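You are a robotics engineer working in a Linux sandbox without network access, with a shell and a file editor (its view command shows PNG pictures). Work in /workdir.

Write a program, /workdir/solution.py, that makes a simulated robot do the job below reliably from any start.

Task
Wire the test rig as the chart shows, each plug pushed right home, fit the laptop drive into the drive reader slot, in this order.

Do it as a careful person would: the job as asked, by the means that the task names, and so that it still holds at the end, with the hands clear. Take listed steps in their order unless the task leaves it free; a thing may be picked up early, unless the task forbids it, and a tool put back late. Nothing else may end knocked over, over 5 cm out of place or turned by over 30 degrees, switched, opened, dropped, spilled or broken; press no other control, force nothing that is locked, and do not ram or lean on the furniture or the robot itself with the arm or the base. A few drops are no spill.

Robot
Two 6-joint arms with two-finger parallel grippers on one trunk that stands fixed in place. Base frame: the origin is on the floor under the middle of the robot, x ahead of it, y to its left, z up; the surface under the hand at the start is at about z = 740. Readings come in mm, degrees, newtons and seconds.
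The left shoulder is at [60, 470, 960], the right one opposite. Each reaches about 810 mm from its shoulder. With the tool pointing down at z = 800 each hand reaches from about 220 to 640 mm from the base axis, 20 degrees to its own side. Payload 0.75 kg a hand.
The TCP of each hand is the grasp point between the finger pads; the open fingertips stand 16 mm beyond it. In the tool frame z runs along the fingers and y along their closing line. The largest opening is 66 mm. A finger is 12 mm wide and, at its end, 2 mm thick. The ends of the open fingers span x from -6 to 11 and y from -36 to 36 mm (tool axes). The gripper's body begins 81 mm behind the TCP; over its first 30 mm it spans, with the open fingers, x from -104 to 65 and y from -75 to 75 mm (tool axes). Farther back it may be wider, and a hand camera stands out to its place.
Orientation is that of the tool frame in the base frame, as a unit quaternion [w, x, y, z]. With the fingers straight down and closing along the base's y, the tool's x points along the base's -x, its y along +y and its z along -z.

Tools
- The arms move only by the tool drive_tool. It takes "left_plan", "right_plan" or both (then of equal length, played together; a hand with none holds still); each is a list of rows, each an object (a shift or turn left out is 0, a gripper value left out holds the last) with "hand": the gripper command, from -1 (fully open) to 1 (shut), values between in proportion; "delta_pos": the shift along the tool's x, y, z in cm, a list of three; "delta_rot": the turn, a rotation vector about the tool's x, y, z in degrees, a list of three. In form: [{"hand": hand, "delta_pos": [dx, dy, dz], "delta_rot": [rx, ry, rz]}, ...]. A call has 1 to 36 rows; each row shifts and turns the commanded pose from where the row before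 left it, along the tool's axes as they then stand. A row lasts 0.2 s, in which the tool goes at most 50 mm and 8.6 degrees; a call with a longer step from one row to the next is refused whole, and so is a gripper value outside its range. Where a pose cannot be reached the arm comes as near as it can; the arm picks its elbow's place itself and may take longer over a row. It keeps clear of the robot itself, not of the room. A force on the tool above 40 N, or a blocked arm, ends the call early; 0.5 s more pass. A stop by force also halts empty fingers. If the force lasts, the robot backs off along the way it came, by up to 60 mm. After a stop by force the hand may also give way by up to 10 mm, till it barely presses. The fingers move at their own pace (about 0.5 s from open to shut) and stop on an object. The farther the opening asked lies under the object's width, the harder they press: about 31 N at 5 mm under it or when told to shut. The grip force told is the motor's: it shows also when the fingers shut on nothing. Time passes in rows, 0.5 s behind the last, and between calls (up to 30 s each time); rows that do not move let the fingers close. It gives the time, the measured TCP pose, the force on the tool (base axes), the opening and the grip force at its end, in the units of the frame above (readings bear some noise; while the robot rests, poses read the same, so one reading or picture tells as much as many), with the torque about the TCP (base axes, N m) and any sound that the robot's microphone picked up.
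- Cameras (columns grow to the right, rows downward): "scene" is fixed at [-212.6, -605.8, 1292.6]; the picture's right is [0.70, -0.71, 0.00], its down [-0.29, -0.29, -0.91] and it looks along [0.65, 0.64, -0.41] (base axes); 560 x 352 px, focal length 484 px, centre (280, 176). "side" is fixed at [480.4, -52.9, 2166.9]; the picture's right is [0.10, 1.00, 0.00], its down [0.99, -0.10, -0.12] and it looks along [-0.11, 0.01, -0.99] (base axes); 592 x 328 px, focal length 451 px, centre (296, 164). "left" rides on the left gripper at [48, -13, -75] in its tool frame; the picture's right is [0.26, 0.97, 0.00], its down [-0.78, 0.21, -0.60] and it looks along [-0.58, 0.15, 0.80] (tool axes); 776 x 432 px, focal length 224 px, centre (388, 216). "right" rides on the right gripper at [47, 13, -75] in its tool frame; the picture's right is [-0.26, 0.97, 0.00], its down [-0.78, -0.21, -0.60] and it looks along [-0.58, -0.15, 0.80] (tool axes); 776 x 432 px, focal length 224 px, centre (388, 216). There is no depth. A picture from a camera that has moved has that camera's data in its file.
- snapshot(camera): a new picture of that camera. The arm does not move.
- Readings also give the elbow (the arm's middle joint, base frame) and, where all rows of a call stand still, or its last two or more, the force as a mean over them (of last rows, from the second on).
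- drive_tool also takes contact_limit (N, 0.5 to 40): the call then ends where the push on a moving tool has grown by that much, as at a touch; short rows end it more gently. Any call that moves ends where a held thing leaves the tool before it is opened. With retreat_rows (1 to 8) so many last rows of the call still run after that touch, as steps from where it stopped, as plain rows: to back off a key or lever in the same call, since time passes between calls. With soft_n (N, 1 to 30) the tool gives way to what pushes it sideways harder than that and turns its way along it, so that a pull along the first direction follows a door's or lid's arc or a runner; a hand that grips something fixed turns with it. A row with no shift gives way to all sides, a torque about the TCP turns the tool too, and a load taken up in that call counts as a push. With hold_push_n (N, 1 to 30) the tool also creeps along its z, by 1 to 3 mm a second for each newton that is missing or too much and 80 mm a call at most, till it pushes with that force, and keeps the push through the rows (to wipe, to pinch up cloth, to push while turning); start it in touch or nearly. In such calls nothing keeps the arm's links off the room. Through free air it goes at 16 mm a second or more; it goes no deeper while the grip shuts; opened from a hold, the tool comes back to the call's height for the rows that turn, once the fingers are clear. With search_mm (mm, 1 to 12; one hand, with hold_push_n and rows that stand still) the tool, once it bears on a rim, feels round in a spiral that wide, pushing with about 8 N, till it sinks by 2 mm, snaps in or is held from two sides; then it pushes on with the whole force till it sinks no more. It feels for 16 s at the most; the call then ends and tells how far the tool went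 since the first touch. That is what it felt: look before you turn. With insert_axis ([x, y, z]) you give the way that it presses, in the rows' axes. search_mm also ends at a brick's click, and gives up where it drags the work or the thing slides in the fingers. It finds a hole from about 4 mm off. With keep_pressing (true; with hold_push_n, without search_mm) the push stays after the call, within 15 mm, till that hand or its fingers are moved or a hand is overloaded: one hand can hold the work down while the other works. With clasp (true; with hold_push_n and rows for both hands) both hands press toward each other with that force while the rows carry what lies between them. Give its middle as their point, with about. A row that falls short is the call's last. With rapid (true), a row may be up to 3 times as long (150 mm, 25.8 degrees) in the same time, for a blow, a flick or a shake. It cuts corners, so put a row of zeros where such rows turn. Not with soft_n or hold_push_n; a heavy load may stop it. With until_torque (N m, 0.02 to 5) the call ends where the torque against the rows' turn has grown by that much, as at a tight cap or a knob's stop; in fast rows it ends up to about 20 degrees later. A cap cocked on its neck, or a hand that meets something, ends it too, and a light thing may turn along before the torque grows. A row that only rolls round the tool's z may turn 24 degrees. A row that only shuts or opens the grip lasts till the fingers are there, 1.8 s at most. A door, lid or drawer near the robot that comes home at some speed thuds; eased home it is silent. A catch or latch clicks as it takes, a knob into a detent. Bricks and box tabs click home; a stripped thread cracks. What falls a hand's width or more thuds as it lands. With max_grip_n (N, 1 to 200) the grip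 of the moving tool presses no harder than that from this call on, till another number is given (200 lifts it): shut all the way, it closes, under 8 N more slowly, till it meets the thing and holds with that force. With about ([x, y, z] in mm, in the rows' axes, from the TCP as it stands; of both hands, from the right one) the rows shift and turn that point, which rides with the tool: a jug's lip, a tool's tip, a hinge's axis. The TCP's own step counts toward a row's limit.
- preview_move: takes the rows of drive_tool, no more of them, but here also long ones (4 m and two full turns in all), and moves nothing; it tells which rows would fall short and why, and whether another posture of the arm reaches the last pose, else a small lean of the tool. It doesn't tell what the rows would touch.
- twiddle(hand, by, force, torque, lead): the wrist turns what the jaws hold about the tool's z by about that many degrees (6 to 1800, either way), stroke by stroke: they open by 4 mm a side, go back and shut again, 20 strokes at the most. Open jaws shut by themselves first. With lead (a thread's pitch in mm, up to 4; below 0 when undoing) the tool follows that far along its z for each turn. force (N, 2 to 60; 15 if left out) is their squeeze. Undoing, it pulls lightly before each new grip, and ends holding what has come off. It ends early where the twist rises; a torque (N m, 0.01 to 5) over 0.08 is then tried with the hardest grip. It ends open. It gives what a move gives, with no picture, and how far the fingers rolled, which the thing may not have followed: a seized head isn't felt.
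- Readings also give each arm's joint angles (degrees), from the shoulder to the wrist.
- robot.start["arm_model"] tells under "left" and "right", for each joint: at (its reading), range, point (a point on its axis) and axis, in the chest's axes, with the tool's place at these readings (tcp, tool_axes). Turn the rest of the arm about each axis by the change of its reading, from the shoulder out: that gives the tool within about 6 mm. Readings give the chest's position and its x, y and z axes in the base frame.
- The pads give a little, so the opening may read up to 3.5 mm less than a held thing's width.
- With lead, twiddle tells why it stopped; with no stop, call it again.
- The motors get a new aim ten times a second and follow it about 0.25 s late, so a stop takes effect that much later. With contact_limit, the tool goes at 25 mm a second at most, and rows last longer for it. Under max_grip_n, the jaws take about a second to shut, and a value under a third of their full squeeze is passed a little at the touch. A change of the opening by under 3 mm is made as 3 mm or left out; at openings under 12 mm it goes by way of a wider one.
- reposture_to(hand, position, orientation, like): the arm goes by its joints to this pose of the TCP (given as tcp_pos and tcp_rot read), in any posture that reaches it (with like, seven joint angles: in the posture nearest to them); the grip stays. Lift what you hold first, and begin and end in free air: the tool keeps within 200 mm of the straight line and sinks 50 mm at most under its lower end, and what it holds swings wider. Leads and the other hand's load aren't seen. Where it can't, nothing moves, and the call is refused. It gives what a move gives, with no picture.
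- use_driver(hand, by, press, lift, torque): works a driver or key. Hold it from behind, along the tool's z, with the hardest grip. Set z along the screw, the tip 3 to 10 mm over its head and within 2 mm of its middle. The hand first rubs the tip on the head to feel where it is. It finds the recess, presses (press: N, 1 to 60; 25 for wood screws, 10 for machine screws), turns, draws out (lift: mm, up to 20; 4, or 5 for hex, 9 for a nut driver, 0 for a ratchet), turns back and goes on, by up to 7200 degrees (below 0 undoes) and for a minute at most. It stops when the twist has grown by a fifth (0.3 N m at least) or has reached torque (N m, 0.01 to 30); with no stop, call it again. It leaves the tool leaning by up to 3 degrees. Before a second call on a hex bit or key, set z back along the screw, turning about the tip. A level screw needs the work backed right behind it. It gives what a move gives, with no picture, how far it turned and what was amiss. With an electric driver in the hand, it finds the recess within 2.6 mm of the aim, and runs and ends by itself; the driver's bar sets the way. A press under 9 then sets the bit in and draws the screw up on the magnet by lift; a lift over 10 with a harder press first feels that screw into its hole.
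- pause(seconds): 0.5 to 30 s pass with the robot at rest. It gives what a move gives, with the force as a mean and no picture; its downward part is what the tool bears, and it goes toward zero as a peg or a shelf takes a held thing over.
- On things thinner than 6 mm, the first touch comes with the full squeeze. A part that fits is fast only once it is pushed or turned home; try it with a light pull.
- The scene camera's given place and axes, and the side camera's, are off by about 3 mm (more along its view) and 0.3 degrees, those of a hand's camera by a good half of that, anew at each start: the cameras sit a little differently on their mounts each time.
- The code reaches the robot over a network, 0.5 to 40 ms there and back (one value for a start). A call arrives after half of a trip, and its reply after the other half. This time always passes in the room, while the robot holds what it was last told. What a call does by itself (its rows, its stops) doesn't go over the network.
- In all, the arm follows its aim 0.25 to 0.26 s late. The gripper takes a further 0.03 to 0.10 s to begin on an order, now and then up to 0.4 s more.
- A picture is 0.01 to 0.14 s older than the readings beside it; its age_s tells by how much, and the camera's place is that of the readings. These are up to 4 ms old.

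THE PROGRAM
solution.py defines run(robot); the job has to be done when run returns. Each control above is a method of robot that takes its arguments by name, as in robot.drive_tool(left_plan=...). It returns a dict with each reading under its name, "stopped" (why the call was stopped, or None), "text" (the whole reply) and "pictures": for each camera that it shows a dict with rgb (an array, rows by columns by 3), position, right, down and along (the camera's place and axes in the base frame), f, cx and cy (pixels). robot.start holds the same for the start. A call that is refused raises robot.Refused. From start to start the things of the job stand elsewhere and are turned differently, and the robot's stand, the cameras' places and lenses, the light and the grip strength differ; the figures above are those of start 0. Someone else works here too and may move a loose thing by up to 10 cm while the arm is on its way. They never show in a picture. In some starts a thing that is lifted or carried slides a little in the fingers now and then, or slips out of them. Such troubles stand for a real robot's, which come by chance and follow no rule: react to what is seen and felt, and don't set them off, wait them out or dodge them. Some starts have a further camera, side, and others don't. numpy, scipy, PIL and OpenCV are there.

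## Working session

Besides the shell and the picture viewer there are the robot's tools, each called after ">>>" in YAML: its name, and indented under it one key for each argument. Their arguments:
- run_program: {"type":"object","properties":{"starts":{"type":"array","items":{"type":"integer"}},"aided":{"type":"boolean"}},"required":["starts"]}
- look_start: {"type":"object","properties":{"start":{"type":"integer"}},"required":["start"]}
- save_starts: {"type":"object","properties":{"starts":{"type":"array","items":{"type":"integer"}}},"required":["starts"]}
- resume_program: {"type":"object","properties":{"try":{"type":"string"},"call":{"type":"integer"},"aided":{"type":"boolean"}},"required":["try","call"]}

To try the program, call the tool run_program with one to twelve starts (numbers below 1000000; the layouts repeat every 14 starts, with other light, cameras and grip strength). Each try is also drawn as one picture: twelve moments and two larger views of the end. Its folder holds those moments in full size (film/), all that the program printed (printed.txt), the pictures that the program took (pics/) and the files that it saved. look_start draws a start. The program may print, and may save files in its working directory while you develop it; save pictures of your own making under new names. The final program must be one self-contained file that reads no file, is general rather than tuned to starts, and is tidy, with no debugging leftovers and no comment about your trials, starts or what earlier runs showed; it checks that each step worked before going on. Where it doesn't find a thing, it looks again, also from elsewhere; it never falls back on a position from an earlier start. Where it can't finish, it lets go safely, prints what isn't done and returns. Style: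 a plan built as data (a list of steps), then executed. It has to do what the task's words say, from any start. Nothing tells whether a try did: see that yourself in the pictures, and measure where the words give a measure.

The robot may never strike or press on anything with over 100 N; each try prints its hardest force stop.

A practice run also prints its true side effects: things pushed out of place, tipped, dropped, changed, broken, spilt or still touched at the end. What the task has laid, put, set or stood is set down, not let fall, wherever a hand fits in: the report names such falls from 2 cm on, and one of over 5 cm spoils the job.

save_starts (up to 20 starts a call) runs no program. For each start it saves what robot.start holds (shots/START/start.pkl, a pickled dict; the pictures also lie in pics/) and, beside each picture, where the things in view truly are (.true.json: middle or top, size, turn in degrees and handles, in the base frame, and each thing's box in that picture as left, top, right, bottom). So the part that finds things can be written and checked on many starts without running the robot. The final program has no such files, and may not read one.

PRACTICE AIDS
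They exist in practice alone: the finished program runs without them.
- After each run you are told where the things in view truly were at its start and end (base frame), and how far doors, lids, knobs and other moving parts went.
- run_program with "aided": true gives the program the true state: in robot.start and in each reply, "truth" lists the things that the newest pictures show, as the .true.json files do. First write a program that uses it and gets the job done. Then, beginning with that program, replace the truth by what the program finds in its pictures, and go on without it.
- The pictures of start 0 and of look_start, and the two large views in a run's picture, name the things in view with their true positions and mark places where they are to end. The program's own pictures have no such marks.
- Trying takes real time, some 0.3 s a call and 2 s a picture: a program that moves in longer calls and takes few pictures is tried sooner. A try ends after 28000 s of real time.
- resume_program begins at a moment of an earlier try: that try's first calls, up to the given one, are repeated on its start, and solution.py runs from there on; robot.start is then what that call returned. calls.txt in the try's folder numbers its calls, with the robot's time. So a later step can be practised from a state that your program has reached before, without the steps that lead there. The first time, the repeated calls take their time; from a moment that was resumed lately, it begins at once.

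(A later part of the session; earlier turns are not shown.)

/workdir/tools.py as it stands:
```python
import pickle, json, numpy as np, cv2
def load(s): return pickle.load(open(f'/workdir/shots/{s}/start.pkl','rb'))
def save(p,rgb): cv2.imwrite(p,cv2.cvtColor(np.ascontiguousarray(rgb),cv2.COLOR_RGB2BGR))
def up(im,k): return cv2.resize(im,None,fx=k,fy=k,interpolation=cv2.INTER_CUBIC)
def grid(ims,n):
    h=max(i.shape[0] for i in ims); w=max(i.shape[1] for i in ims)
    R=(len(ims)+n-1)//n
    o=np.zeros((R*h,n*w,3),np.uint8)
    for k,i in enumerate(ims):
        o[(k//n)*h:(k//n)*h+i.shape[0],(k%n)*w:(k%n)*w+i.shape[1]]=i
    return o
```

View /workdir/tmp/a.png

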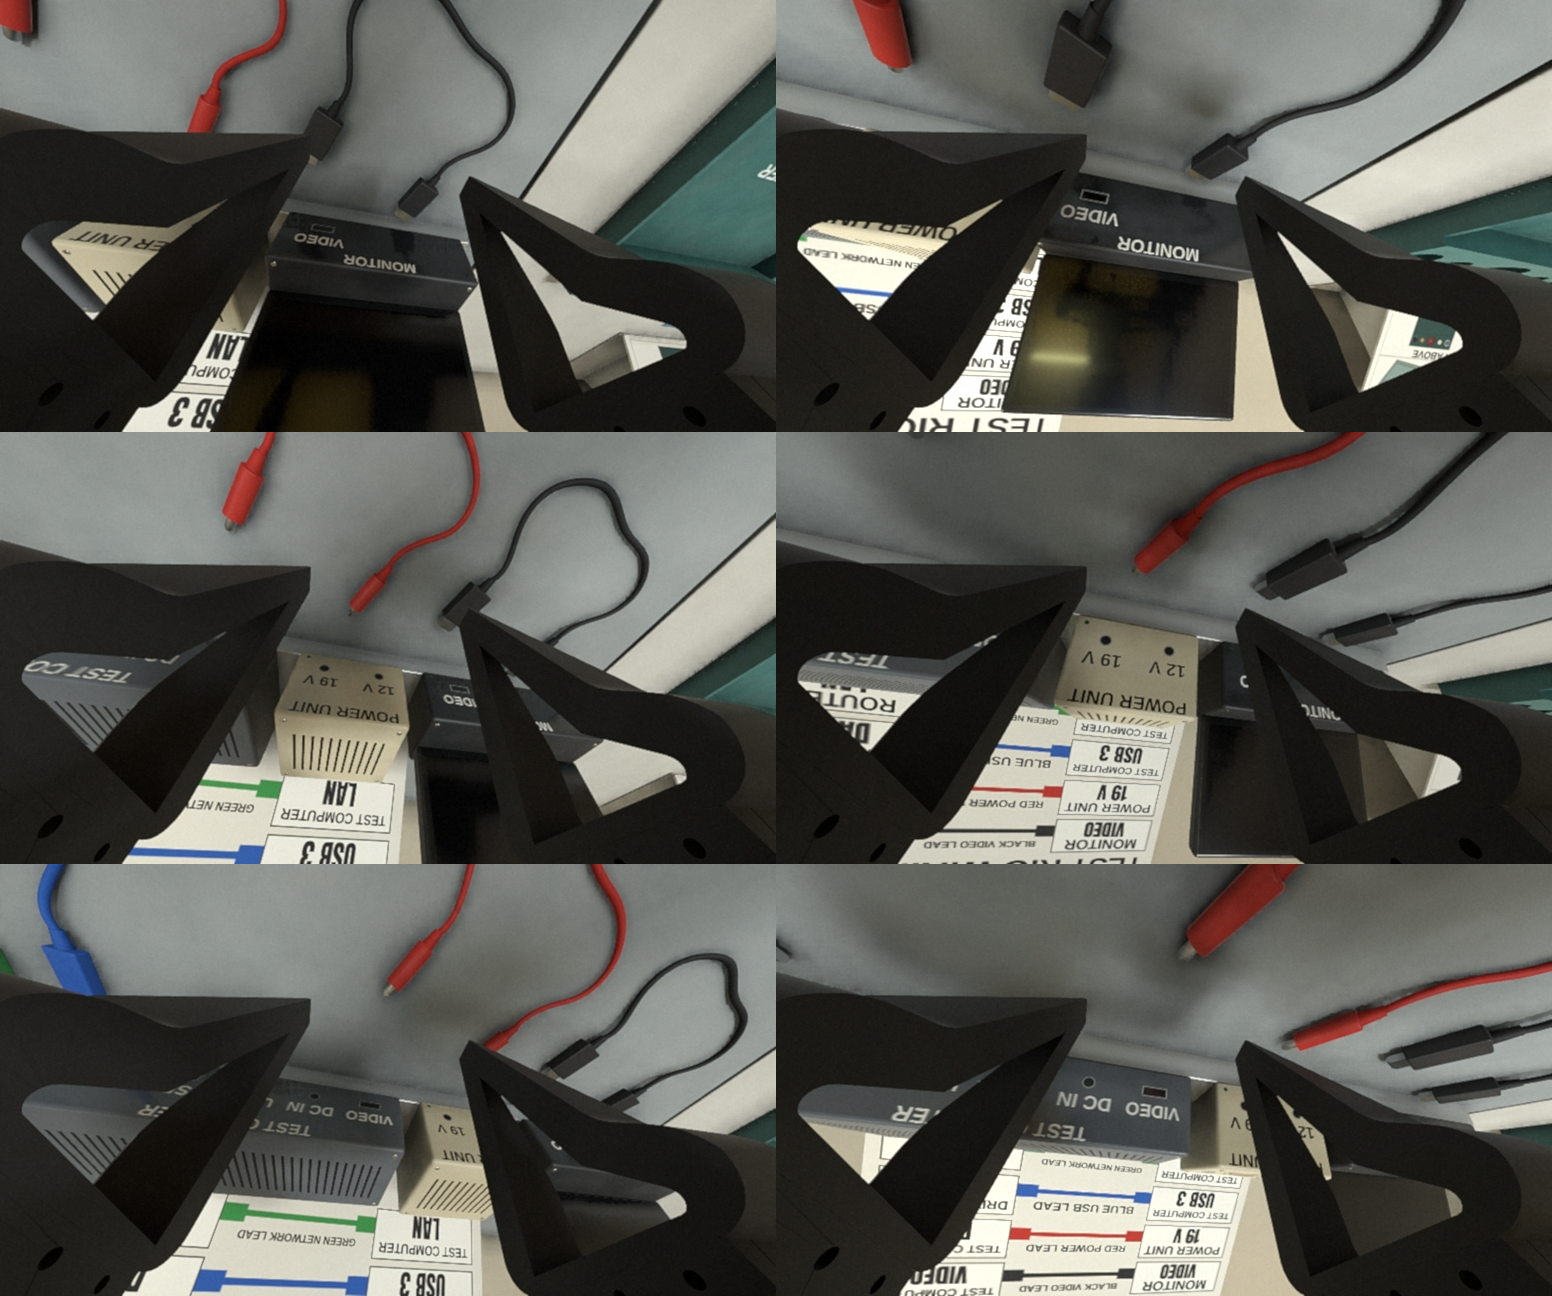

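View /workdir/tmp/b.png

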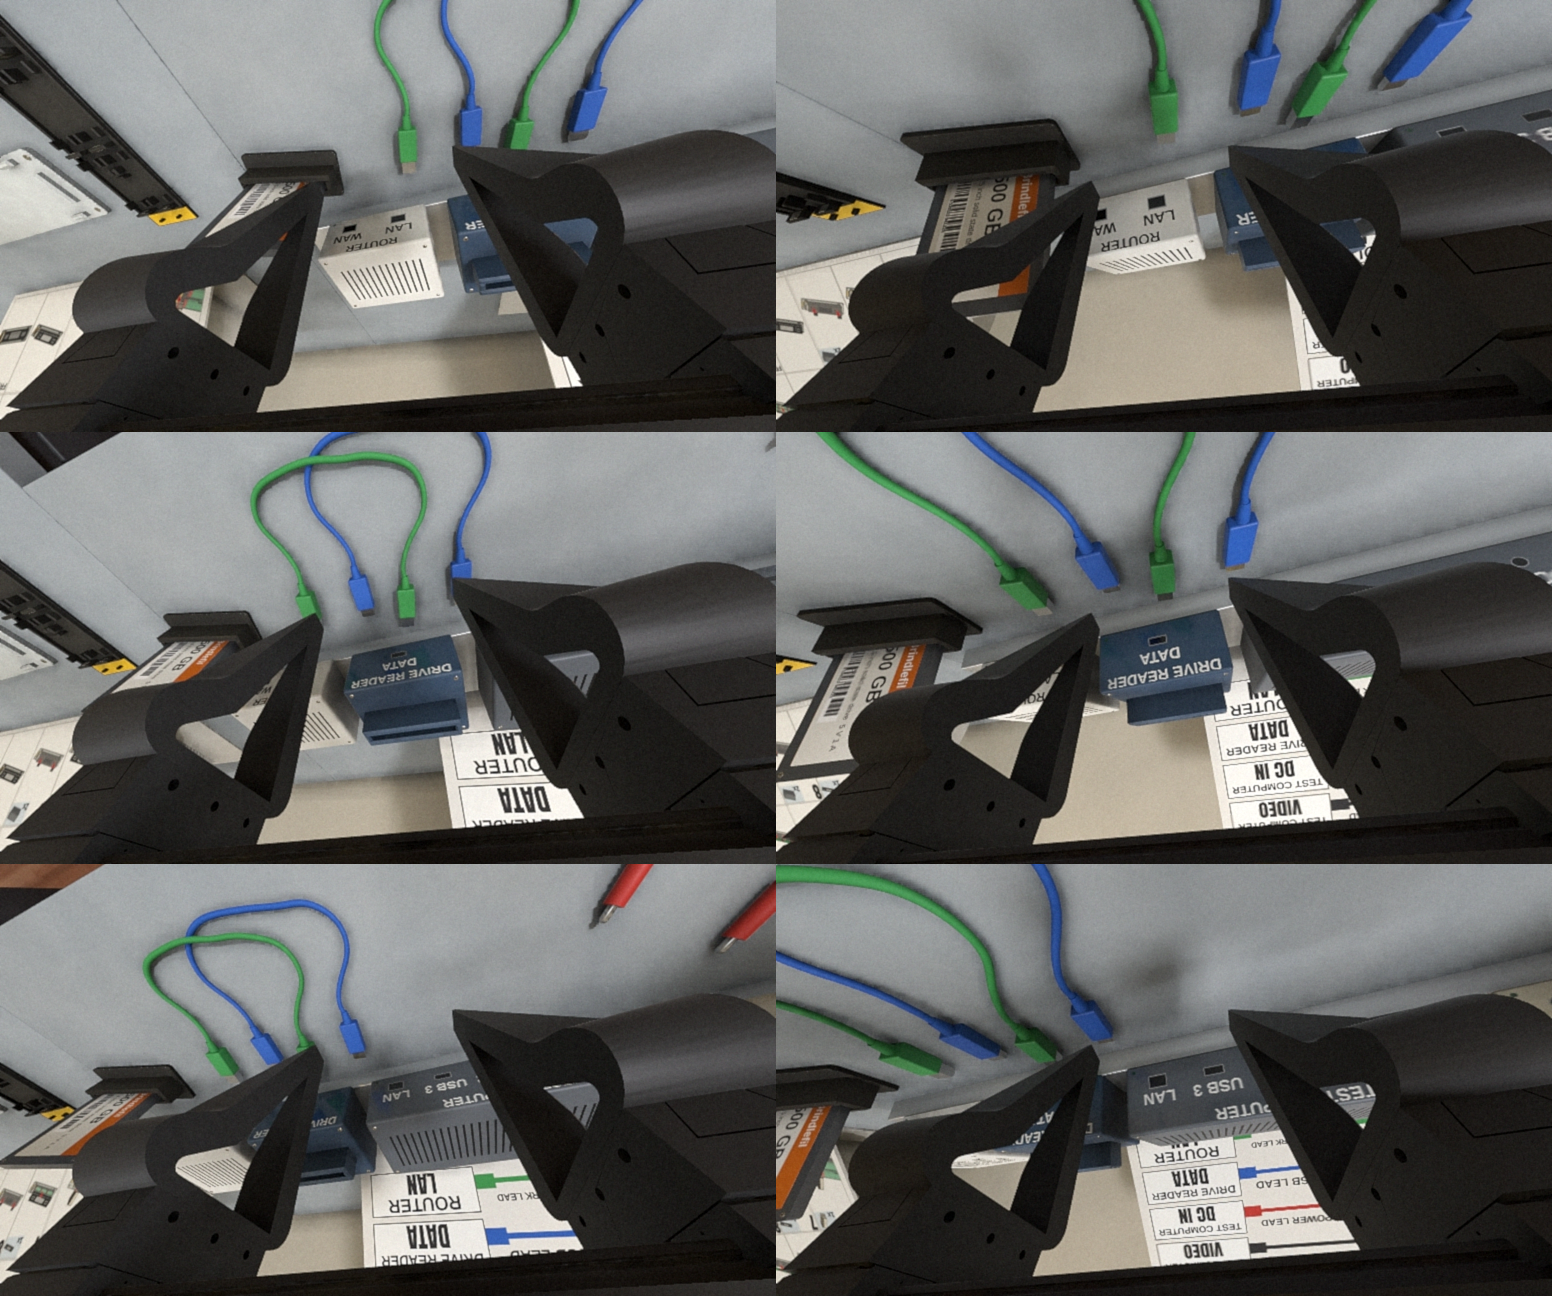

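```bash
cd /workdir; cat > explib.py <<'E'
import numpy as np, pickle, time, cv2
from scipy.spatial.transform import Rotation as Rot
def q2R(q): return Rot.from_quat([q[1],q[2],q[3],q[0]]).as_matrix()
DOWN=np.diag([-1.,1,-1])
def ori(tilt=0,yaw=0,roll=0):
    return Rot.from_euler('xyz',[roll,0,yaw],degrees=True).as_matrix()@Rot.from_euler('y',-tilt,degrees=True).as_matrix()@DOWN
class X:
    def __init__(s,robot):
        s.r=robot; st=robot.start; s.last=st; s.log=[]; s.moves=[]
        s.cmd={h:(np.array(st[h+'_tcp_pos']),q2R(st[h+'_tcp_rot'])) for h in ('left','right')}
        s.hand={'left':-1,'right':-1}
    def move(s,h,p,R=None,hand=None,step=40,hold=0,quiet=False,**kw):
        p0,R0=s.cmd[h]; p=np.array(p,float)
        if R is None: R=R0
        if hand is not None: s.hand[h]=hand
        rv=Rot.from_matrix(R0.T@R).as_rotvec()
        n=int(max(1,np.ceil(np.linalg.norm(p-p0)/step),np.ceil(np.degrees(np.linalg.norm(rv))/8)))
        rows=[];Rc=R0
        for i in range(n):
            rows.append({'hand':s.hand[h],'delta_pos':[float(v) for v in Rc.T@(p-p0)/n/10],'delta_rot':[float(v) for v in np.degrees(rv)/n]})
            Rc=Rc@Rot.from_rotvec(rv/n).as_matrix()
        rows+=[{'hand':s.hand[h]}]*hold
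        r=s.r.drive_tool(**{h+'_plan':rows},**kw); s.last=r
        s.cmd[h]=(p,R)
        s.moves.append(dict(h=h,p=p,R=R,r={k:v for k,v in r.items() if k not in('pictures',)}))
        if not quiet or r['stopped']: print(h,'cmd',p.round(1),'got',r[h+'_tcp_pos'],'rot err',np.degrees(Rot.from_matrix(q2R(r[h+'_tcp_rot'])@R.T).as_rotvec()).round(2),'F',r[h+'_contact_force'],'open',r[h+'_opening'],r['stopped'],'t',r['t'])
        return r
    def snap(s,c,tag=None):
        r=s.r.snapshot(camera=c)
        d=dict(r['pictures'][c]); d.update(cam=c,tag=tag,truth=r.get('truth'),read={k:v for k,v in s.last.items() if k not in('pictures','truth','text')},cmd=dict(s.cmd))
        s.log.append(d); return d
    def dump(s):
        pickle.dump(dict(log=s.log,moves=s.moves,start=s.r.start),open('log.pkl','wb'))
def things(r,name): return [t for t in r['truth'] if t['name']==name]
E
cat explib.py - > solution.py <<'E'
def run(robot):
    x=X(robot)
    y0=things(robot.start,'drive reader slot')[0]['top'][1]+195
    x.move('right',[380,-330+y0,1000],ori(30))
    x.move('left',[420,300+y0,900],ori(70))
    for y in range(300,-61,-40):
        x.move('left',[470,y+y0,850],ori(70),hold=1); x.snap('left')
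    for y in range(-20,301,40):
        x.move('left',[440,y+y0,815],ori(40),hold=1); x.snap('left')
    for y in range(300,-21,-80):
        x.move('left',[450,y+y0,930],ori(10),hold=1); x.snap('left')
    x.move('left',[350,330,1000],ori(30))
    x.move('right',[420,-200+y0,940],ori(70))
    for y in range(-260,101,40):
        x.move('right',[470,y+y0,850],ori(70),hold=1); x.snap('right')
    for y in range(60,-261,-40):
        x.move('right',[440,y+y0,815],ori(40),hold=1); x.snap('right')
    x.move('right',[440,-250+y0,900],ori(10))
    for y in range(-340,61,80):
        x.move('right',[480,y+y0,930],ori(0),hold=1); x.snap('right')
    x.move('right',[440,-100+y0,815],ori(30),hand=0.55,hold=3); x.snap('right')
    x.move('right',[440,-100+y0,815],ori(30),hand=1,hold=3); x.snap('right')
    x.dump()
E
```

```text
(no output)
```

>>> run_program:
  starts: [0,2,5]
  aided: true

```text
start 0: the program ran to its end; ended at 66 s after 107 calls; force stops 0; side effects: none; picture: runs/003_start0/film.png
truly, at the start (base frame, mm): black video lead middle [388.0, 305.0, 743.0]; black plug middle [475.0, 318.0, 745.0], turned -113.0 degrees; black plug middle [439.0, 233.0, 745.0], turned -113.0 degrees; red power lead middle [358.0, 151.0, 743.0]; red plug middle [446.0, 156.0, 746.0], turned -118.0 degrees; red plug middle [403.0, 75.0, 746.0], turned -118.0 degrees; blue usb lead middle [376.0, -166.0, 743.0]; blue plug middle [457.0, -129.0, 745.0], turned -94.0 degrees; blue plug middle [446.0, -215.0, 745.0], turned -94.0 degrees; green network lead middle [381.0, -209.0, 744.0]; green plug middle [466.0, -179.0, 746.0], turned -100.0 degrees; green plug middle [447.0, -269.0, 746.0], turned -100.0 degrees; laptop drive middle [448.0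, -382.0, 795.0], turned -103.0 degrees; drive reader slot top [541.0, -195.0, 811.0], turned -90.0 degrees; drive holder middle [448.0, -382.0, 753.0], turned -103.0 degrees; wiring chart middle [696.0, 26.0, 873.0], turned -94.0 degrees
truly, at the end (base frame, mm): black video lead middle [388.0, 305.0, 743.0]; black plug middle [475.0, 318.0, 745.0], turned -113.0 degrees; black plug middle [439.0, 233.0, 745.0], turned -113.0 degrees; red power lead middle [358.0, 151.0, 743.0]; red plug middle [446.0, 156.0, 746.0], turned -118.0 degrees; red plug middle [403.0, 75.0, 746.0], turned -118.0 degrees; blue usb lead middle [376.0, -166.0, 743.0]; blue plug middle [457.0, -129.0, 745.0], turned -94.0 degrees; blue plug middle [446.0, -215.0, 745.0], turned -94.0 degrees; green network lead middle [381.0, -209.0, 744.0]; green plug middle [466.0, -179.0, 746.0], turned -100.0 degrees; green plug middle [447.0, -269.0, 746.0], turned -100.0 degrees; laptop drive middle [448.0, -382.0, 795.0], turned -103.0 degrees; drive reader slot top [541.0, -195.0, 811.0], turned -90.0 degrees; drive holder middle [448.0, -382.0, 753.0], turned -103.0 degrees; battery shell middle [346.0, -545.0, 747.0], turned -2.0 degrees
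.  60. 850.] got [472.6, 58.9, 851.4] rot err [-0.41 -0.21 -0.01] F [-7.4, -19.0, 4.6] open 65.9 None t 43.6
right cmd [470. 100. 850.] got [471.9, 74.7, 850.2] rot err [-0.41 -0.21 -0.01] F [-9.4, -20.9, 5.4] open 65.9 None t 44.4
right cmd [440.  60. 815.] got [438.5, 30.0, 793.2] rot err [-2.25  0.48  0.16] F [8.5, 17.1, -7.4] open 65.9 None t 45.9
right cmd [440.  20. 815.] got [439.5, -10.2, 796.0] rot err [-2.21  0.74  0.05] F [7.7, 15.6, -5.5] open 65.9 None t 46.9
right cmd [440. -20. 815.] got [439.4, -47.3, 798.1] rot err [-2.    0.59  0.13] F [7.2, 13.7, -5.3] open 65.9 None t 47.9
right cmd [440. -60. 815.] got [439.3, -89.1, 800.6] rot err [-1.74  0.59  0.1 ] F [6.2, 11.2, -5.8] open 65.9 None t 48.9
right cmd [ 440. -100.  815.] got [438.7, -128.0, 803.7] rot err [-1.6   0.59  0.03] F [6.4, 9.2, -5.6] open 65.9 None t 49.9
right cmd [ 440. -140.  815.] got [439.9, -168.9, 804.6] rot err [-1.49  0.59  0.07] F [6.5, 8.9, -6.7] open 65.9 None t 50.8
right cmd [ 440. -180.  815.] got [438.8, -209.0, 806.7] rot err [-1.23  0.48  0.04] F [6.1, 7.9, -7.5] open 65.9 None t 51.8
right cmd [ 440. -220.  815.] got [441.2, -246.8, 809.2] rot err [-1.02  0.48  0.12] F [6.3, 6.5, -6.8] open 65.9 None t 52.8
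right cmd [ 440. -260.  815.] got [442.6, -286.8, 810.3] rot err [-0.76  0.48  0.09] F [7.3, 6.7, -6.5] open 65.9 None t 53.8
right cmd [ 440. -250.  900.] got [438.9, -276.5, 895.6] rot err [-0.37  0.13  0.31] F [-4.1, -1.2, -3.3] open 65.9 None t 55.2
right cmd [ 480. -340.  930.] got [478.3, -362.9, 934.5] rot err [ 0.23 -0.34  0.23] F [-12.1, -1.6, -1.2] open 65.9 None t 56.6
right cmd [ 480. -260.  930.] got [477.9, -286.0, 934.9] rot err [ 0.34 -0.23  0.23] F [-11.4, -5.7, -3.3] open 65.9 None t 57.8
right cmd [ 480. -180.  930.] got [479.3, -204.9, 933.8] rot err [ 0.34 -0.23  0.34] F [-13.0, -9.3, -2.4] open 65.9 None t 58.9
right cmd [ 480. -100.  930.] got [479.3, -124.8, 933.7] rot err [ 0.11 -0.23  0.34] F [-15.7, -13.0, -3.6] open 65.9 None t 60.1
right cmd [480. -20. 930.] got [479.7, -70.5, 930.3] rot err [-0.34  0.11  0.34] F [-10.6, -10.0, -0.9] open 65.9 None t 61.3
right cmd [480.  60. 930.] got [479.4, -68.8, 932.2] rot err [ 0.   -0.23  0.34] F [-8.7, -10.0, -1.1] open 65.9 None t 62.1
right cmd [ 440. -100.  815.] got [438.2, -229.8, 806.2] rot err [-0.83  0.57  0.01] F [8.5, 7.0, -4.7] open 14.6 None t 64.7
right cmd [ 440. -100.  815.] got [437.5, -230.0, 805.9] rot err [-0.72  0.93  0.04] F [3.0, 3.8, -7.1] open 0.0 None t 66.3

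start 2: the program ran to its end; ended at 64 s after 107 calls; force stops 0; side effects: none; picture: runs/003_start2/film.png
truly, at the start (base frame, mm): black video lead middle [379.0, 286.0, 743.0]; black plug middle [448.0, 340.0, 745.0], turned -84.0 degrees; black plug middle [458.0, 248.0, 745.0], turned -84.0 degrees; red power lead middle [381.0, 35.0, 743.0]; red plug middle [427.0, 110.0, 746.0], turned -63.0 degrees; red plug middle [469.0, 28.0, 746.0], turned -63.0 degrees; blue usb lead middle [341.0, -48.0, 743.0]; blue plug middle [402.0, 15.0, 745.0], turned -76.0 degrees; blue plug middle [425.0, -74.0, 745.0], turned -76.0 degrees; green network lead middle [379.0, -253.0, 743.0]; green plug middle [445.0, -193.0, 746.0], turned -78.0 degrees; green plug middle [464.0, -283.0, 746.0], turned -78.0 degrees; laptop drive middle [454.0, -381.0, 795.0], turned -90.0 degrees; drive reader slot top [541.0, -195.0, 811.0], turned -90.0 degrees; drive holder middle [454.0, -381.0, 753.0], turned -90.0 degrees; battery shell middle [346.0, -545.0, 747.0], turned -2.0 degrees
truly, at the end (base frame, mm): black video lead middle [379.0, 286.0, 743.0]; black plug middle [448.0, 340.0, 745.0], turned -84.0 degrees; black plug middle [458.0, 248.0, 745.0], turned -84.0 degrees; red power lead middle [381.0, 35.0, 743.0]; red plug middle [427.0, 110.0, 746.0], turned -63.0 degrees; red plug middle [469.0, 28.0, 746.0], turned -63.0 degrees; blue usb lead middle [341.0, -48.0, 743.0]; blue plug middle [402.0, 15.0, 745.0], turned -76.0 degrees; blue plug middle [425.0, -74.0, 745.0], turned -76.0 degrees; green network lead middle [379.0, -253.0, 743.0]; green plug middle [445.0, -193.0, 746.0], turned -78.0 degrees; green plug middle [464.0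, -283.0, 746.0], turned -78.0 degrees; laptop drive middle [454.0, -381.0, 795.0], turned -90.0 degrees; drive reader slot top [541.0, -195.0, 811.0], turned -90.0 degrees; drive holder middle [454.0, -381.0, 753.0], turned -90.0 degrees; battery shell middle [346.0, -545.0, 747.0], turned -2.0 degrees
cmd [470.  60. 850.] got [474.9, 57.4, 850.4] rot err [-0.32 -0.21  0.06] F [-8.2, -19.8, 4.9] open 66.0 None t 42.2
right cmd [470. 100. 850.] got [474.1, 74.2, 850.6] rot err [-0.48 -0.21  0.08] F [-8.6, -21.7, 5.2] open 66.0 None t 43.0
right cmd [440.  60. 815.] got [438.9, 32.4, 791.6] rot err [-2.13  0.48 -0.17] F [9.2, 20.4, -6.3] open 66.0 None t 44.5
right cmd [440.  20. 815.] got [439.1, -7.4, 794.8] rot err [-2.03  0.74 -0.13] F [8.1, 16.5, -5.1] open 66.0 None t 45.5
right cmd [440. -20. 815.] got [439.1, -48.4, 795.6] rot err [-1.88  0.74 -0.2 ] F [8.2, 12.5, -6.6] open 66.0 None t 46.4
right cmd [440. -60. 815.] got [439.3, -86.6, 798.3] rot err [-1.62  0.74 -0.23] F [6.2, 11.8, -7.0] open 66.0 None t 47.4
right cmd [ 440. -100.  815.] got [439.4, -124.0, 801.0] rot err [-1.41  0.59 -0.15] F [7.4, 9.8, -6.3] open 66.0 None t 48.3
right cmd [ 440. -140.  815.] got [440.4, -163.4, 803.1] rot err [-1.26  0.74 -0.22] F [5.9, 9.3, -6.3] open 66.0 None t 49.3
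right cmd [ 440. -180.  815.] got [440.5, -203.0, 804.8] rot err [-1.05  0.74 -0.14] F [7.3, 8.9, -5.9] open 66.0 None t 50.2
right cmd [ 440. -220.  815.] got [440.6, -243.1, 806.2] rot err [-0.9   0.59 -0.21] F [6.2, 7.1, -6.6] open 66.0 None t 51.2
right cmd [ 440. -260.  815.] got [441.5, -281.5, 809.3] rot err [-0.58  0.59 -0.09] F [6.5, 7.1, -7.2] open 66.0 None t 52.1
right cmd [ 440. -250.  900.] got [437.8, -273.7, 892.1] rot err [-0.83  0.48  0.27] F [-2.4, -0.9, -4.8] open 66.0 None t 53.5
right cmd [ 480. -340.  930.] got [479.7, -361.8, 932.1] rot err [ 0.46 -0.23  0.34] F [-12.5, -2.8, -2.4] open 66.0 None t 54.9
right cmd [ 480. -260.  930.] got [481.4, -287.2, 932.7] rot err [ 0.46 -0.11  0.23] F [-12.2, -5.9, -2.1] open 66.0 None t 56.0
right cmd [ 480. -180.  930.] got [479.5, -203.9, 931.5] rot err [ 0.34 -0.11  0.23] F [-12.4, -8.4, -2.9] open 66.0 None t 57.1
right cmd [ 480. -100.  930.] got [481.0, -124.1, 931.1] rot err [ 0.23 -0.11  0.23] F [-15.5, -14.2, -4.0] open 66.0 None t 58.3
right cmd [480. -20. 930.] got [480.7, -72.0, 923.2] rot err [-0.8   0.8   0.34] F [1.9, 1.2, 0.7] open 66.0 None t 59.4
right cmd [480.  60. 930.] got [481.1, -68.6, 925.8] rot err [-0.11  0.11  0.34] F [2.5, 2.7, 0.1] open 66.0 None t 60.2
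right cmd [ 440. -100.  815.] got [435.6, -234.5, 802.4] rot err [-1.42  1.4  -0.02] F [-0.5, -0.6, -6.0] open 15.0 None t 62.7
right cmd [ 440. -100.  815.] got [436.5, -234.1, 803.3] rot err [-1.05  1.18 -0.05] F [0.7, 2.1, -5.1] open 0.0 None t 64.3

start 5: the program ran to its end; ended at 65 s after 107 calls; force stops 0; side effects: none; picture: runs/003_start5/film.png
truly, at the start (base frame, mm): black video lead middle [386.0, 192.0, 743.0]; black plug middle [453.0, 249.0, 745.0], turned -81.0 degrees; black plug middle [468.0, 158.0, 745.0], turned -81.0 degrees; red power lead middle [304.0, 137.0, 742.0]; red plug middle [390.0, 157.0, 746.0], turned -108.0 degrees; red plug middle [362.0, 70.0, 746.0], turned -108.0 degrees; blue usb lead middle [339.0, -50.0, 743.0]; blue plug middle [411.0, 1.0, 745.0], turned -86.0 degrees; blue plug middle [417.0, -90.0, 745.0], turned -86.0 degrees; green network lead middle [332.0, -230.0, 743.0]; green plug middle [380.0, -155.0, 746.0], turned -63.0 degrees; green plug middle [421.0, -237.0, 746.0], turned -63.0 degrees; laptop drive middle [421.0, -398.0, 795.0], turned -125.0 degrees; drive reader slot top [542.0, -195.0, 811.0], turned -90.0 degrees; drive holder middle [421.0, -398.0, 753.0], turned -125.0 degrees
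truly, at the end (base frame, mm): black video lead middle [386.0, 192.0, 743.0]; black plug middle [453.0, 249.0, 745.0], turned -81.0 degrees; black plug middle [468.0, 158.0, 745.0], turned -81.0 degrees; red power lead middle [304.0, 137.0, 742.0]; red plug middle [390.0, 157.0, 746.0], turned -108.0 degrees; red plug middle [362.0, 70.0, 746.0], turned -108.0 degrees; blue usb lead middle [339.0, -50.0, 743.0]; blue plug middle [411.0, 1.0, 745.0], turned -86.0 degrees; blue plug middle [417.0, -90.0, 745.0], turned -86.0 degrees; green network lead middle [332.0, -230.0, 743.0]; green plug middle [380.0, -155.0, 746.0], turned -63.0 degrees; green plug middle [421.0, -237.0, 746.0], turned -63.0 degrees; laptop drive middle [421.0, -398.0, 795.0], turned -125.0 degrees; drive reader slot top [542.0, -195.0, 811.0], turned -90.0 degrees; drive holder middle [421.0, -398.0, 753.0], turned -125.0 degrees; wiring chart middle [730.0, -117.0, 873.0], turned -91.0 degrees
.  60. 850.] got [471.4, 55.4, 849.3] rot err [-0.25 -0.05 -0.04] F [-7.7, -20.4, 4.7] open 66.0 None t 42.8
right cmd [470. 100. 850.] got [471.4, 74.0, 849.2] rot err [-0.28 -0.21 -0.2 ] F [-9.4, -24.2, 5.1] open 66.0 None t 43.5
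right cmd [440.  60. 815.] got [437.8, 33.6, 792.4] rot err [-1.88  0.48 -0.2 ] F [9.4, 23.0, -6.1] open 66.0 None t 45.1
right cmd [440.  20. 815.] got [438.6, -7.1, 794.1] rot err [-1.92  0.74 -0.09] F [8.4, 17.5, -6.8] open 66.0 None t 46.0
right cmd [440. -20. 815.] got [438.0, -45.3, 797.6] rot err [-1.6   0.74  0.03] F [7.4, 15.0, -6.4] open 66.0 None t 47.0
right cmd [440. -60. 815.] got [439.1, -83.9, 799.6] rot err [-1.45  0.63 -0.04] F [6.5, 13.1, -6.5] open 66.0 None t 47.9
right cmd [ 440. -100.  815.] got [438.3, -122.4, 800.6] rot err [-1.23  0.59  0.04] F [6.9, 11.8, -7.1] open 66.0 None t 48.9
right cmd [ 440. -140.  815.] got [439.2, -163.1, 804.3] rot err [-1.09  0.59 -0.03] F [6.3, 10.1, -6.4] open 66.0 None t 49.9
right cmd [ 440. -180.  815.] got [439.4, -202.9, 805.2] rot err [-0.87  0.59  0.05] F [7.8, 9.0, -6.7] open 66.0 None t 50.8
right cmd [ 440. -220.  815.] got [438.3, -242.5, 806.8] rot err [-0.62  0.59  0.02] F [7.7, 8.0, -7.5] open 66.0 None t 51.8
right cmd [ 440. -260.  815.] got [439.3, -280.3, 809.5] rot err [-0.47  0.59 -0.05] F [8.0, 7.6, -7.1] open 66.0 None t 52.7
right cmd [ 440. -250.  900.] got [436.1, -270.3, 893.8] rot err [-0.24  0.13  0.09] F [-5.6, -3.0, -3.2] open 66.0 None t 54.2
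right cmd [ 480. -340.  930.] got [474.5, -359.5, 933.6] rot err [ 0.69 -0.11  0.11] F [-12.9, -2.2, -2.7] open 66.0 None t 55.5
right cmd [ 480. -260.  930.] got [474.8, -283.2, 933.5] rot err [ 0.57 -0.11  0.11] F [-12.8, -5.7, -3.1] open 66.0 None t 56.7
right cmd [ 480. -180.  930.] got [476.6, -203.3, 928.8] rot err [ 0.34 -0.11  0.23] F [-14.0, -9.5, -3.5] open 66.0 None t 57.8
right cmd [ 480. -100.  930.] got [478.5, -121.7, 929.2] rot err [ 0.23 -0.11  0.34] F [-16.5, -14.0, -4.1] open 66.0 None t 59.0
right cmd [480. -20. 930.] got [479.6, -69.1, 927.9] rot err [-0.11  0.23  0.34] F [-11.6, -11.1, -2.9] open 66.0 None t 60.1
right cmd [480.  60. 930.] got [480.5, -67.8, 930.7] rot err [ 0.23 -0.11  0.23] F [-8.0, -9.3, -1.5] open 66.0 None t 60.9
right cmd [ 440. -100.  815.] got [435.4, -226.1, 802.0] rot err [-0.86  0.82  0.12] F [7.5, 7.5, -5.8] open 15.0 None t 63.5
right cmd [ 440. -100.  815.] got [435.4, -226.3, 802.4] rot err [-0.5   0.82  0.1 ] F [6.8, 7.0, -5.3] open 0.0 None t 65.1
```

```bash
cd /workdir; python3 -c "
from tools import *
L=pickle.load(open('runs/003_start0/log.pkl','rb'))['log']
ims=[r['rgb'] for r in L]
print(len(ims))
save('tmp/a.png',grid([ims[i] for i in (1,4,7,26,29,21,len(ims)-2,len(ims)-1)],2))
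"; head -32 runs/003_start0/printed.txt
```

```text
51
right cmd [ 380. -330. 1000.] got [382.2, -330.7, 998.4] rot err [-0.41  0.82 -0.23] F [8.9, 4.3, 1.9] open 65.9 None t 1.4
left cmd [420. 300. 900.] got [422.3, 297.0, 906.4] rot err [-1.43 -0.21 -0.16] F [2.3, -2.1, 5.0] open 65.9 None t 3.8
left cmd [470. 300. 850.] got [469.0, 300.5, 853.4] rot err [-0.51  0.27 -0.08] F [-6.0, 4.2, 6.2] open 65.9 None t 5.0
left cmd [470. 260. 850.] got [470.4, 262.5, 855.6] rot err [-0.68 -0.21  0.37] F [-5.7, 6.0, 3.8] open 65.9 None t 5.9
left cmd [470. 220. 850.] got [470.4, 221.5, 857.5] rot err [-0.61 -0.3   0.27] F [-5.1, 7.5, 4.3] open 65.9 None t 6.9
left cmd [470. 180. 850.] got [470.2, 183.0, 854.7] rot err [-0.54 -0.21  0.18] F [-5.0, 8.1, 4.1] open 65.9 None t 7.9
left cmd [470. 140. 850.] got [470.6, 143.2, 853.6] rot err [-0.54 -0.05  0.18] F [-5.0, 9.8, 4.6] open 65.9 None t 8.9
left cmd [470. 100. 850.] got [470.8, 103.3, 852.6] rot err [-0.48  0.11  0.08] F [-4.8, 10.4, 3.9] open 65.9 None t 9.8
left cmd [470.  60. 850.] got [471.1, 62.4, 851.7] rot err [-0.48  0.04  0.08] F [-5.7, 11.7, 4.2] open 65.9 None t 10.8
left cmd [470.  20. 850.] got [470.9, 23.4, 851.7] rot err [-0.32 -0.05  0.06] F [-4.9, 13.6, 4.2] open 65.9 None t 11.8
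left cmd [470. -20. 850.] got [471.9, -18.4, 850.6] rot err [-0.32 -0.05  0.06] F [-5.7, 15.6, 4.5] open 65.9 None t 12.8
left cmd [470. -60. 850.] got [472.0, -58.5, 851.3] rot err [-0.25 -0.05 -0.04] F [-6.8, 20.3, 5.0] open 65.9 None t 13.8
left cmd [440. -20. 815.] got [437.4, -17.6, 796.8] rot err [1.66 0.48 0.12] F [8.1, -18.6, -6.3] open 65.9 None t 15.3
left cmd [440.  20. 815.] got [436.0, 22.2, 798.2] rot err [1.34 0.74 0.  ] F [7.5, -15.4, -5.0] open 65.9 None t 16.3
left cmd [440.  60. 815.] got [436.8, 60.9, 802.3] rot err [1.3  0.74 0.11] F [7.0, -13.2, -5.3] open 65.9 None t 17.3
left cmd [440. 100. 815.] got [437.2, 100.1, 803.4] rot err [1.09 0.59 0.03] F [6.4, -11.9, -6.0] open 65.9 None t 18.3
left cmd [440. 140. 815.] got [437.3, 140.3, 806.5] rot err [0.83 0.59 0.06] F [6.0, -10.2, -6.6] open 65.9 None t 19.3
left cmd [440. 180. 815.] got [438.0, 179.5, 807.1] rot err [0.69 0.59 0.13] F [7.1, -10.0, -5.5] open 65.9 None t 20.2
left cmd [440. 220. 815.] got [439.1, 218.9, 809.0] rot err [ 0.51  0.48 -0.06] F [6.2, -7.4, -5.7] open 65.9 None t 21.2
left cmd [440. 260. 815.] got [440.6, 257.5, 808.9] rot err [0.32 0.48 0.12] F [6.6, -6.9, -6.4] open 65.9 None t 22.2
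left cmd [440. 300. 815.] got [439.3, 296.2, 810.0] rot err [ 0.15  0.59 -0.07] F [7.6, -6.8, -6.2] open 65.9 None t 23.2
left cmd [450. 300. 930.] got [445.7, 298.4, 927.0] rot err [-0.34  0.48 -0.03] F [-7.1, 2.9, -4.3] open 65.9 None t 25.0
left cmd [450. 220. 930.] got [448.8, 220.4, 931.1] rot err [-0.57  0.02 -0.05] F [-10.6, 7.2, -2.1] open 65.9 None t 26.2
left cmd [450. 140. 930.] got [449.1, 141.6, 932.6] rot err [-0.46  0.02 -0.04] F [-10.4, 10.7, -3.6] open 65.9 None t 27.3
left cmd [450.  60. 930.] got [449.1, 62.3, 934.1] rot err [-0.33  0.02 -0.14] F [-13.3, 16.4, -3.9] open 65.9 None t 28.5
left cmd [450. -20. 930.] got [452.1, 11.4, 932.8] rot err [-0.12  0.13  0.1 ] F [-3.4, 6.0, -0.2] open 65.9 None t 29.8
left cmd [ 350.  330. 1000.] got [349.3, 356.9, 999.2] rot err [-0.41  0.57 -0.23] F [6.3, -4.6, 3.2] open 65.9 None t 32.7
right cmd [ 420. -200.  940.] got [420.1, -203.8, 943.0] rot err [ 0.2   0.36 -0.28] F [-3.8, -8.2, 2.0] open 65.9 None t 34.4
right cmd [ 470. -260.  850.] got [470.0, -257.3, 856.0] rot err [ 0.41 -0.37  0.01] F [1.3, 1.8, 4.7] open 65.9 None t 35.7
right cmd [ 470. -220.  850.] got [468.8, -223.6, 854.8] rot err [-0.06 -0.37 -0.32] F [-4.3, -5.7, 4.3] open 65.9 None t 36.7
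right cmd [ 470. -180.  850.] got [470.2, -183.2, 855.4] rot err [-0.06 -0.37 -0.32] F [-4.8, -7.3, 3.3] open 65.9 None t 37.7
right cmd [ 470. -140.  850.] got [469.3, -144.4, 852.6] rot err [-0.03 -0.05 -0.16] F [-5.1, -7.5, 4.7] open 65.9 None t 38.7
```

View /workdir/tmp/a.png

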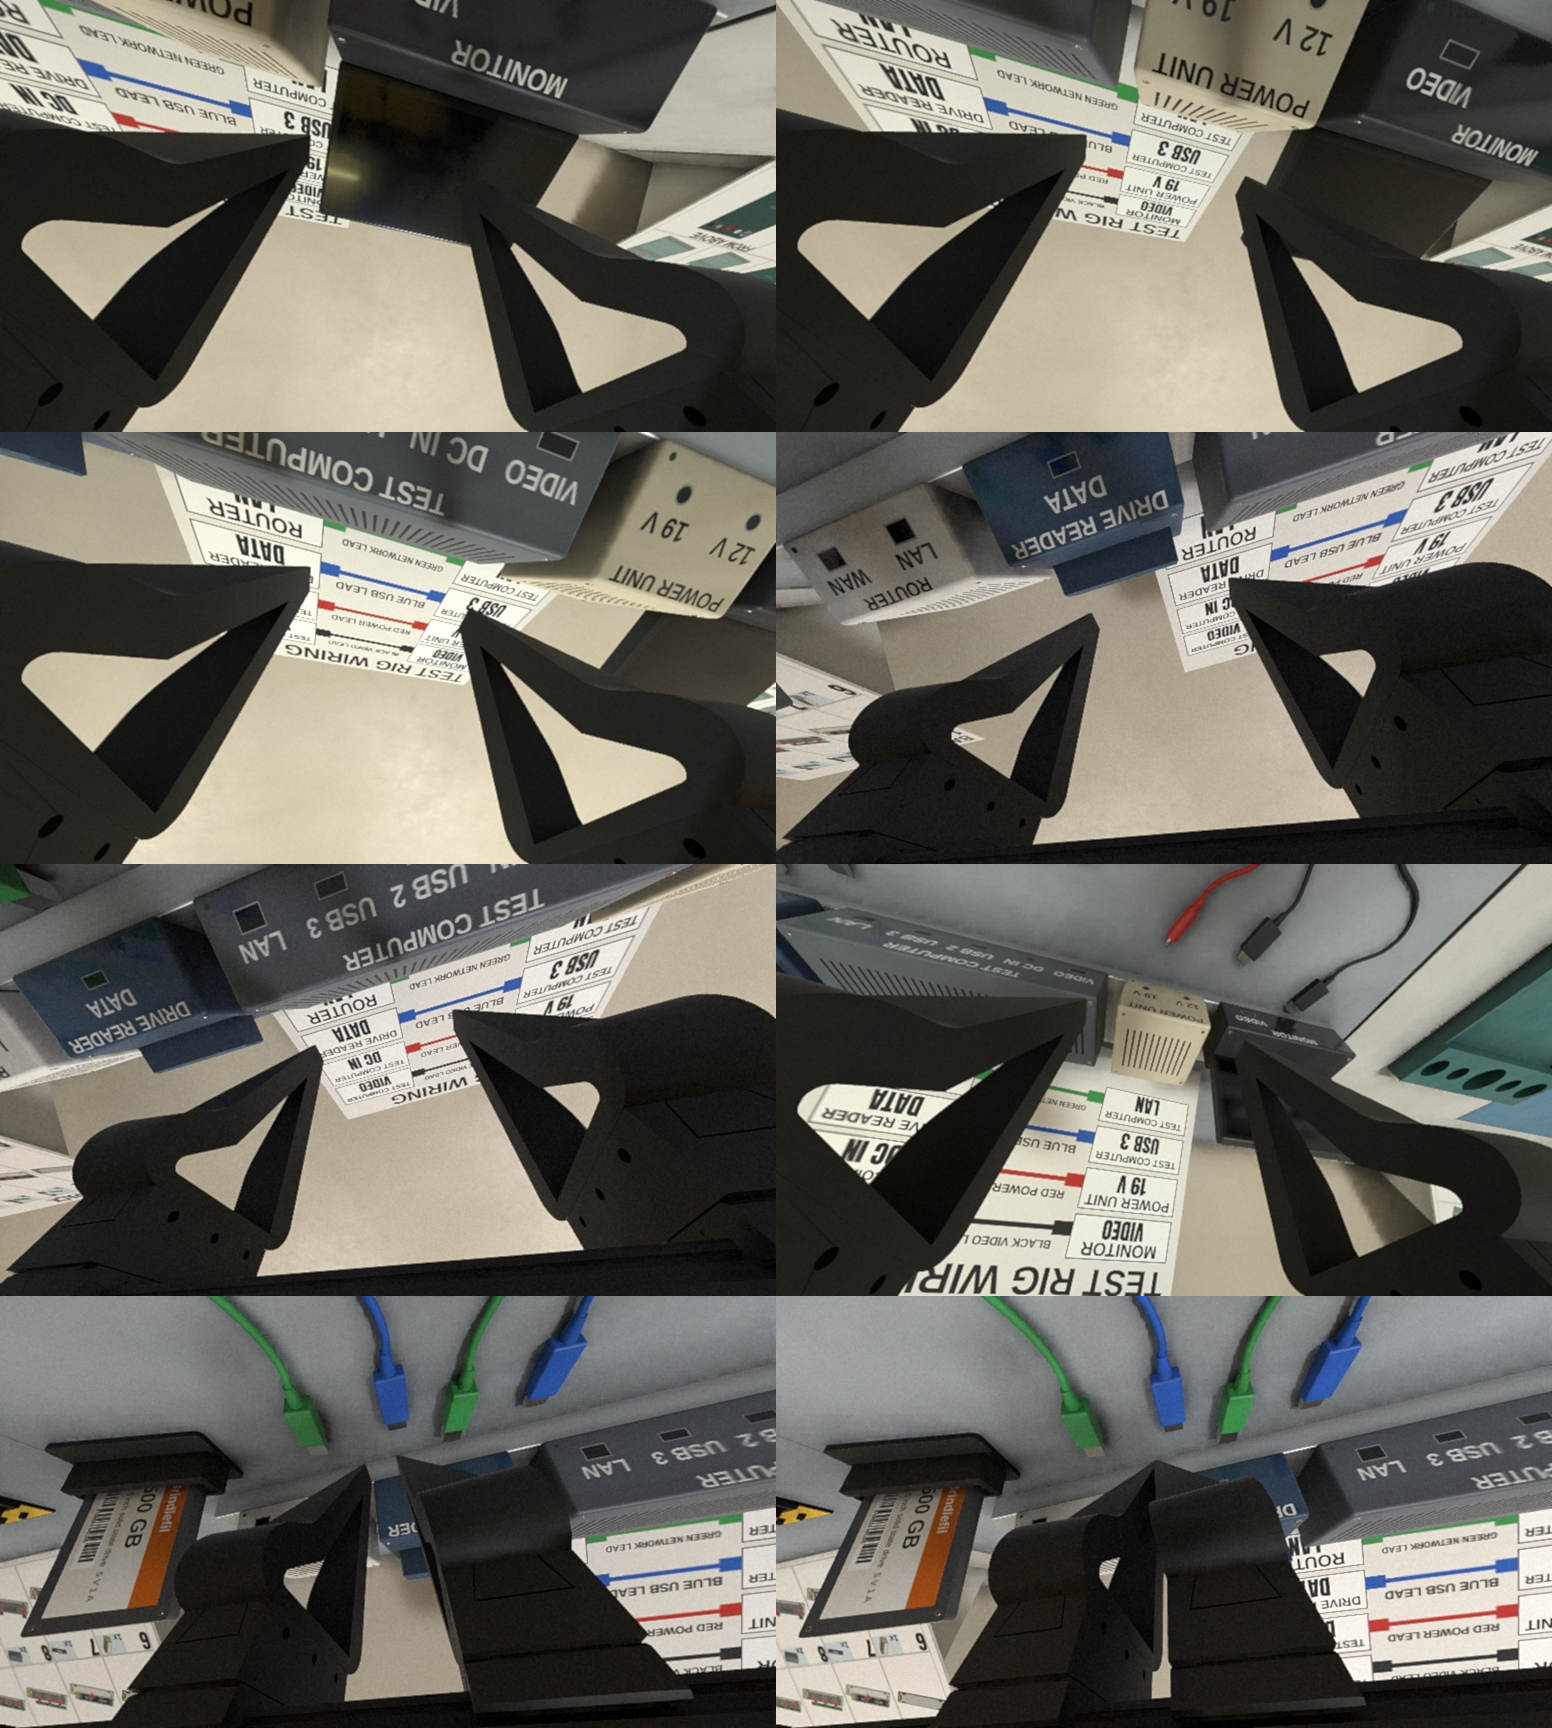

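```bash
cd /workdir; cat >> tools.py <<'E'
from scipy.spatial.transform import Rotation as Rot
def camRT(d): 
    R=np.stack([d['right'],d['down'],d['along']],1); u,_,v=np.linalg.svd(R); return u@v,np.array(d['position'],float)
def proj(P,R,t,d):
    q=(np.asarray(P,float)-t)@R
    return np.stack([d['cx']-.5+d['f']*q[...,0]/q[...,2],d['cy']-.5+d['f']*q[...,1]/q[...,2]],-1),q[...,2]
def rect(d,R,t,X,y0,y1,z0,z1,res):
    ys=np.arange(y0,y1,-res); zs=np.arange(z1,z0,-res)
    Y,Z=np.meshgrid(ys,zs); uv,dep=proj(np.stack([np.full_like(Y,X),Y,Z],-1),R,t,d)
    uv[dep<5]=-100
    return cv2.remap(d['rgb'],uv[...,0].astype('f'),uv[...,1].astype('f'),cv2.INTER_CUBIC)
def runlog(r): return pickle.load(open(f'/workdir/runs/{r}/log.pkl','rb'))
E
python3 -c "
from tools import *
L=runlog('003_start0')['log']
ims=[rect(d,*camRT(d),505,420,-420,730,840,0.5) for d in [L[i] for i in (4,7,9,12,16,26,29,36)]]
save('tmp/a.png',grid(ims,1))
"
```

```text
(no output)
```

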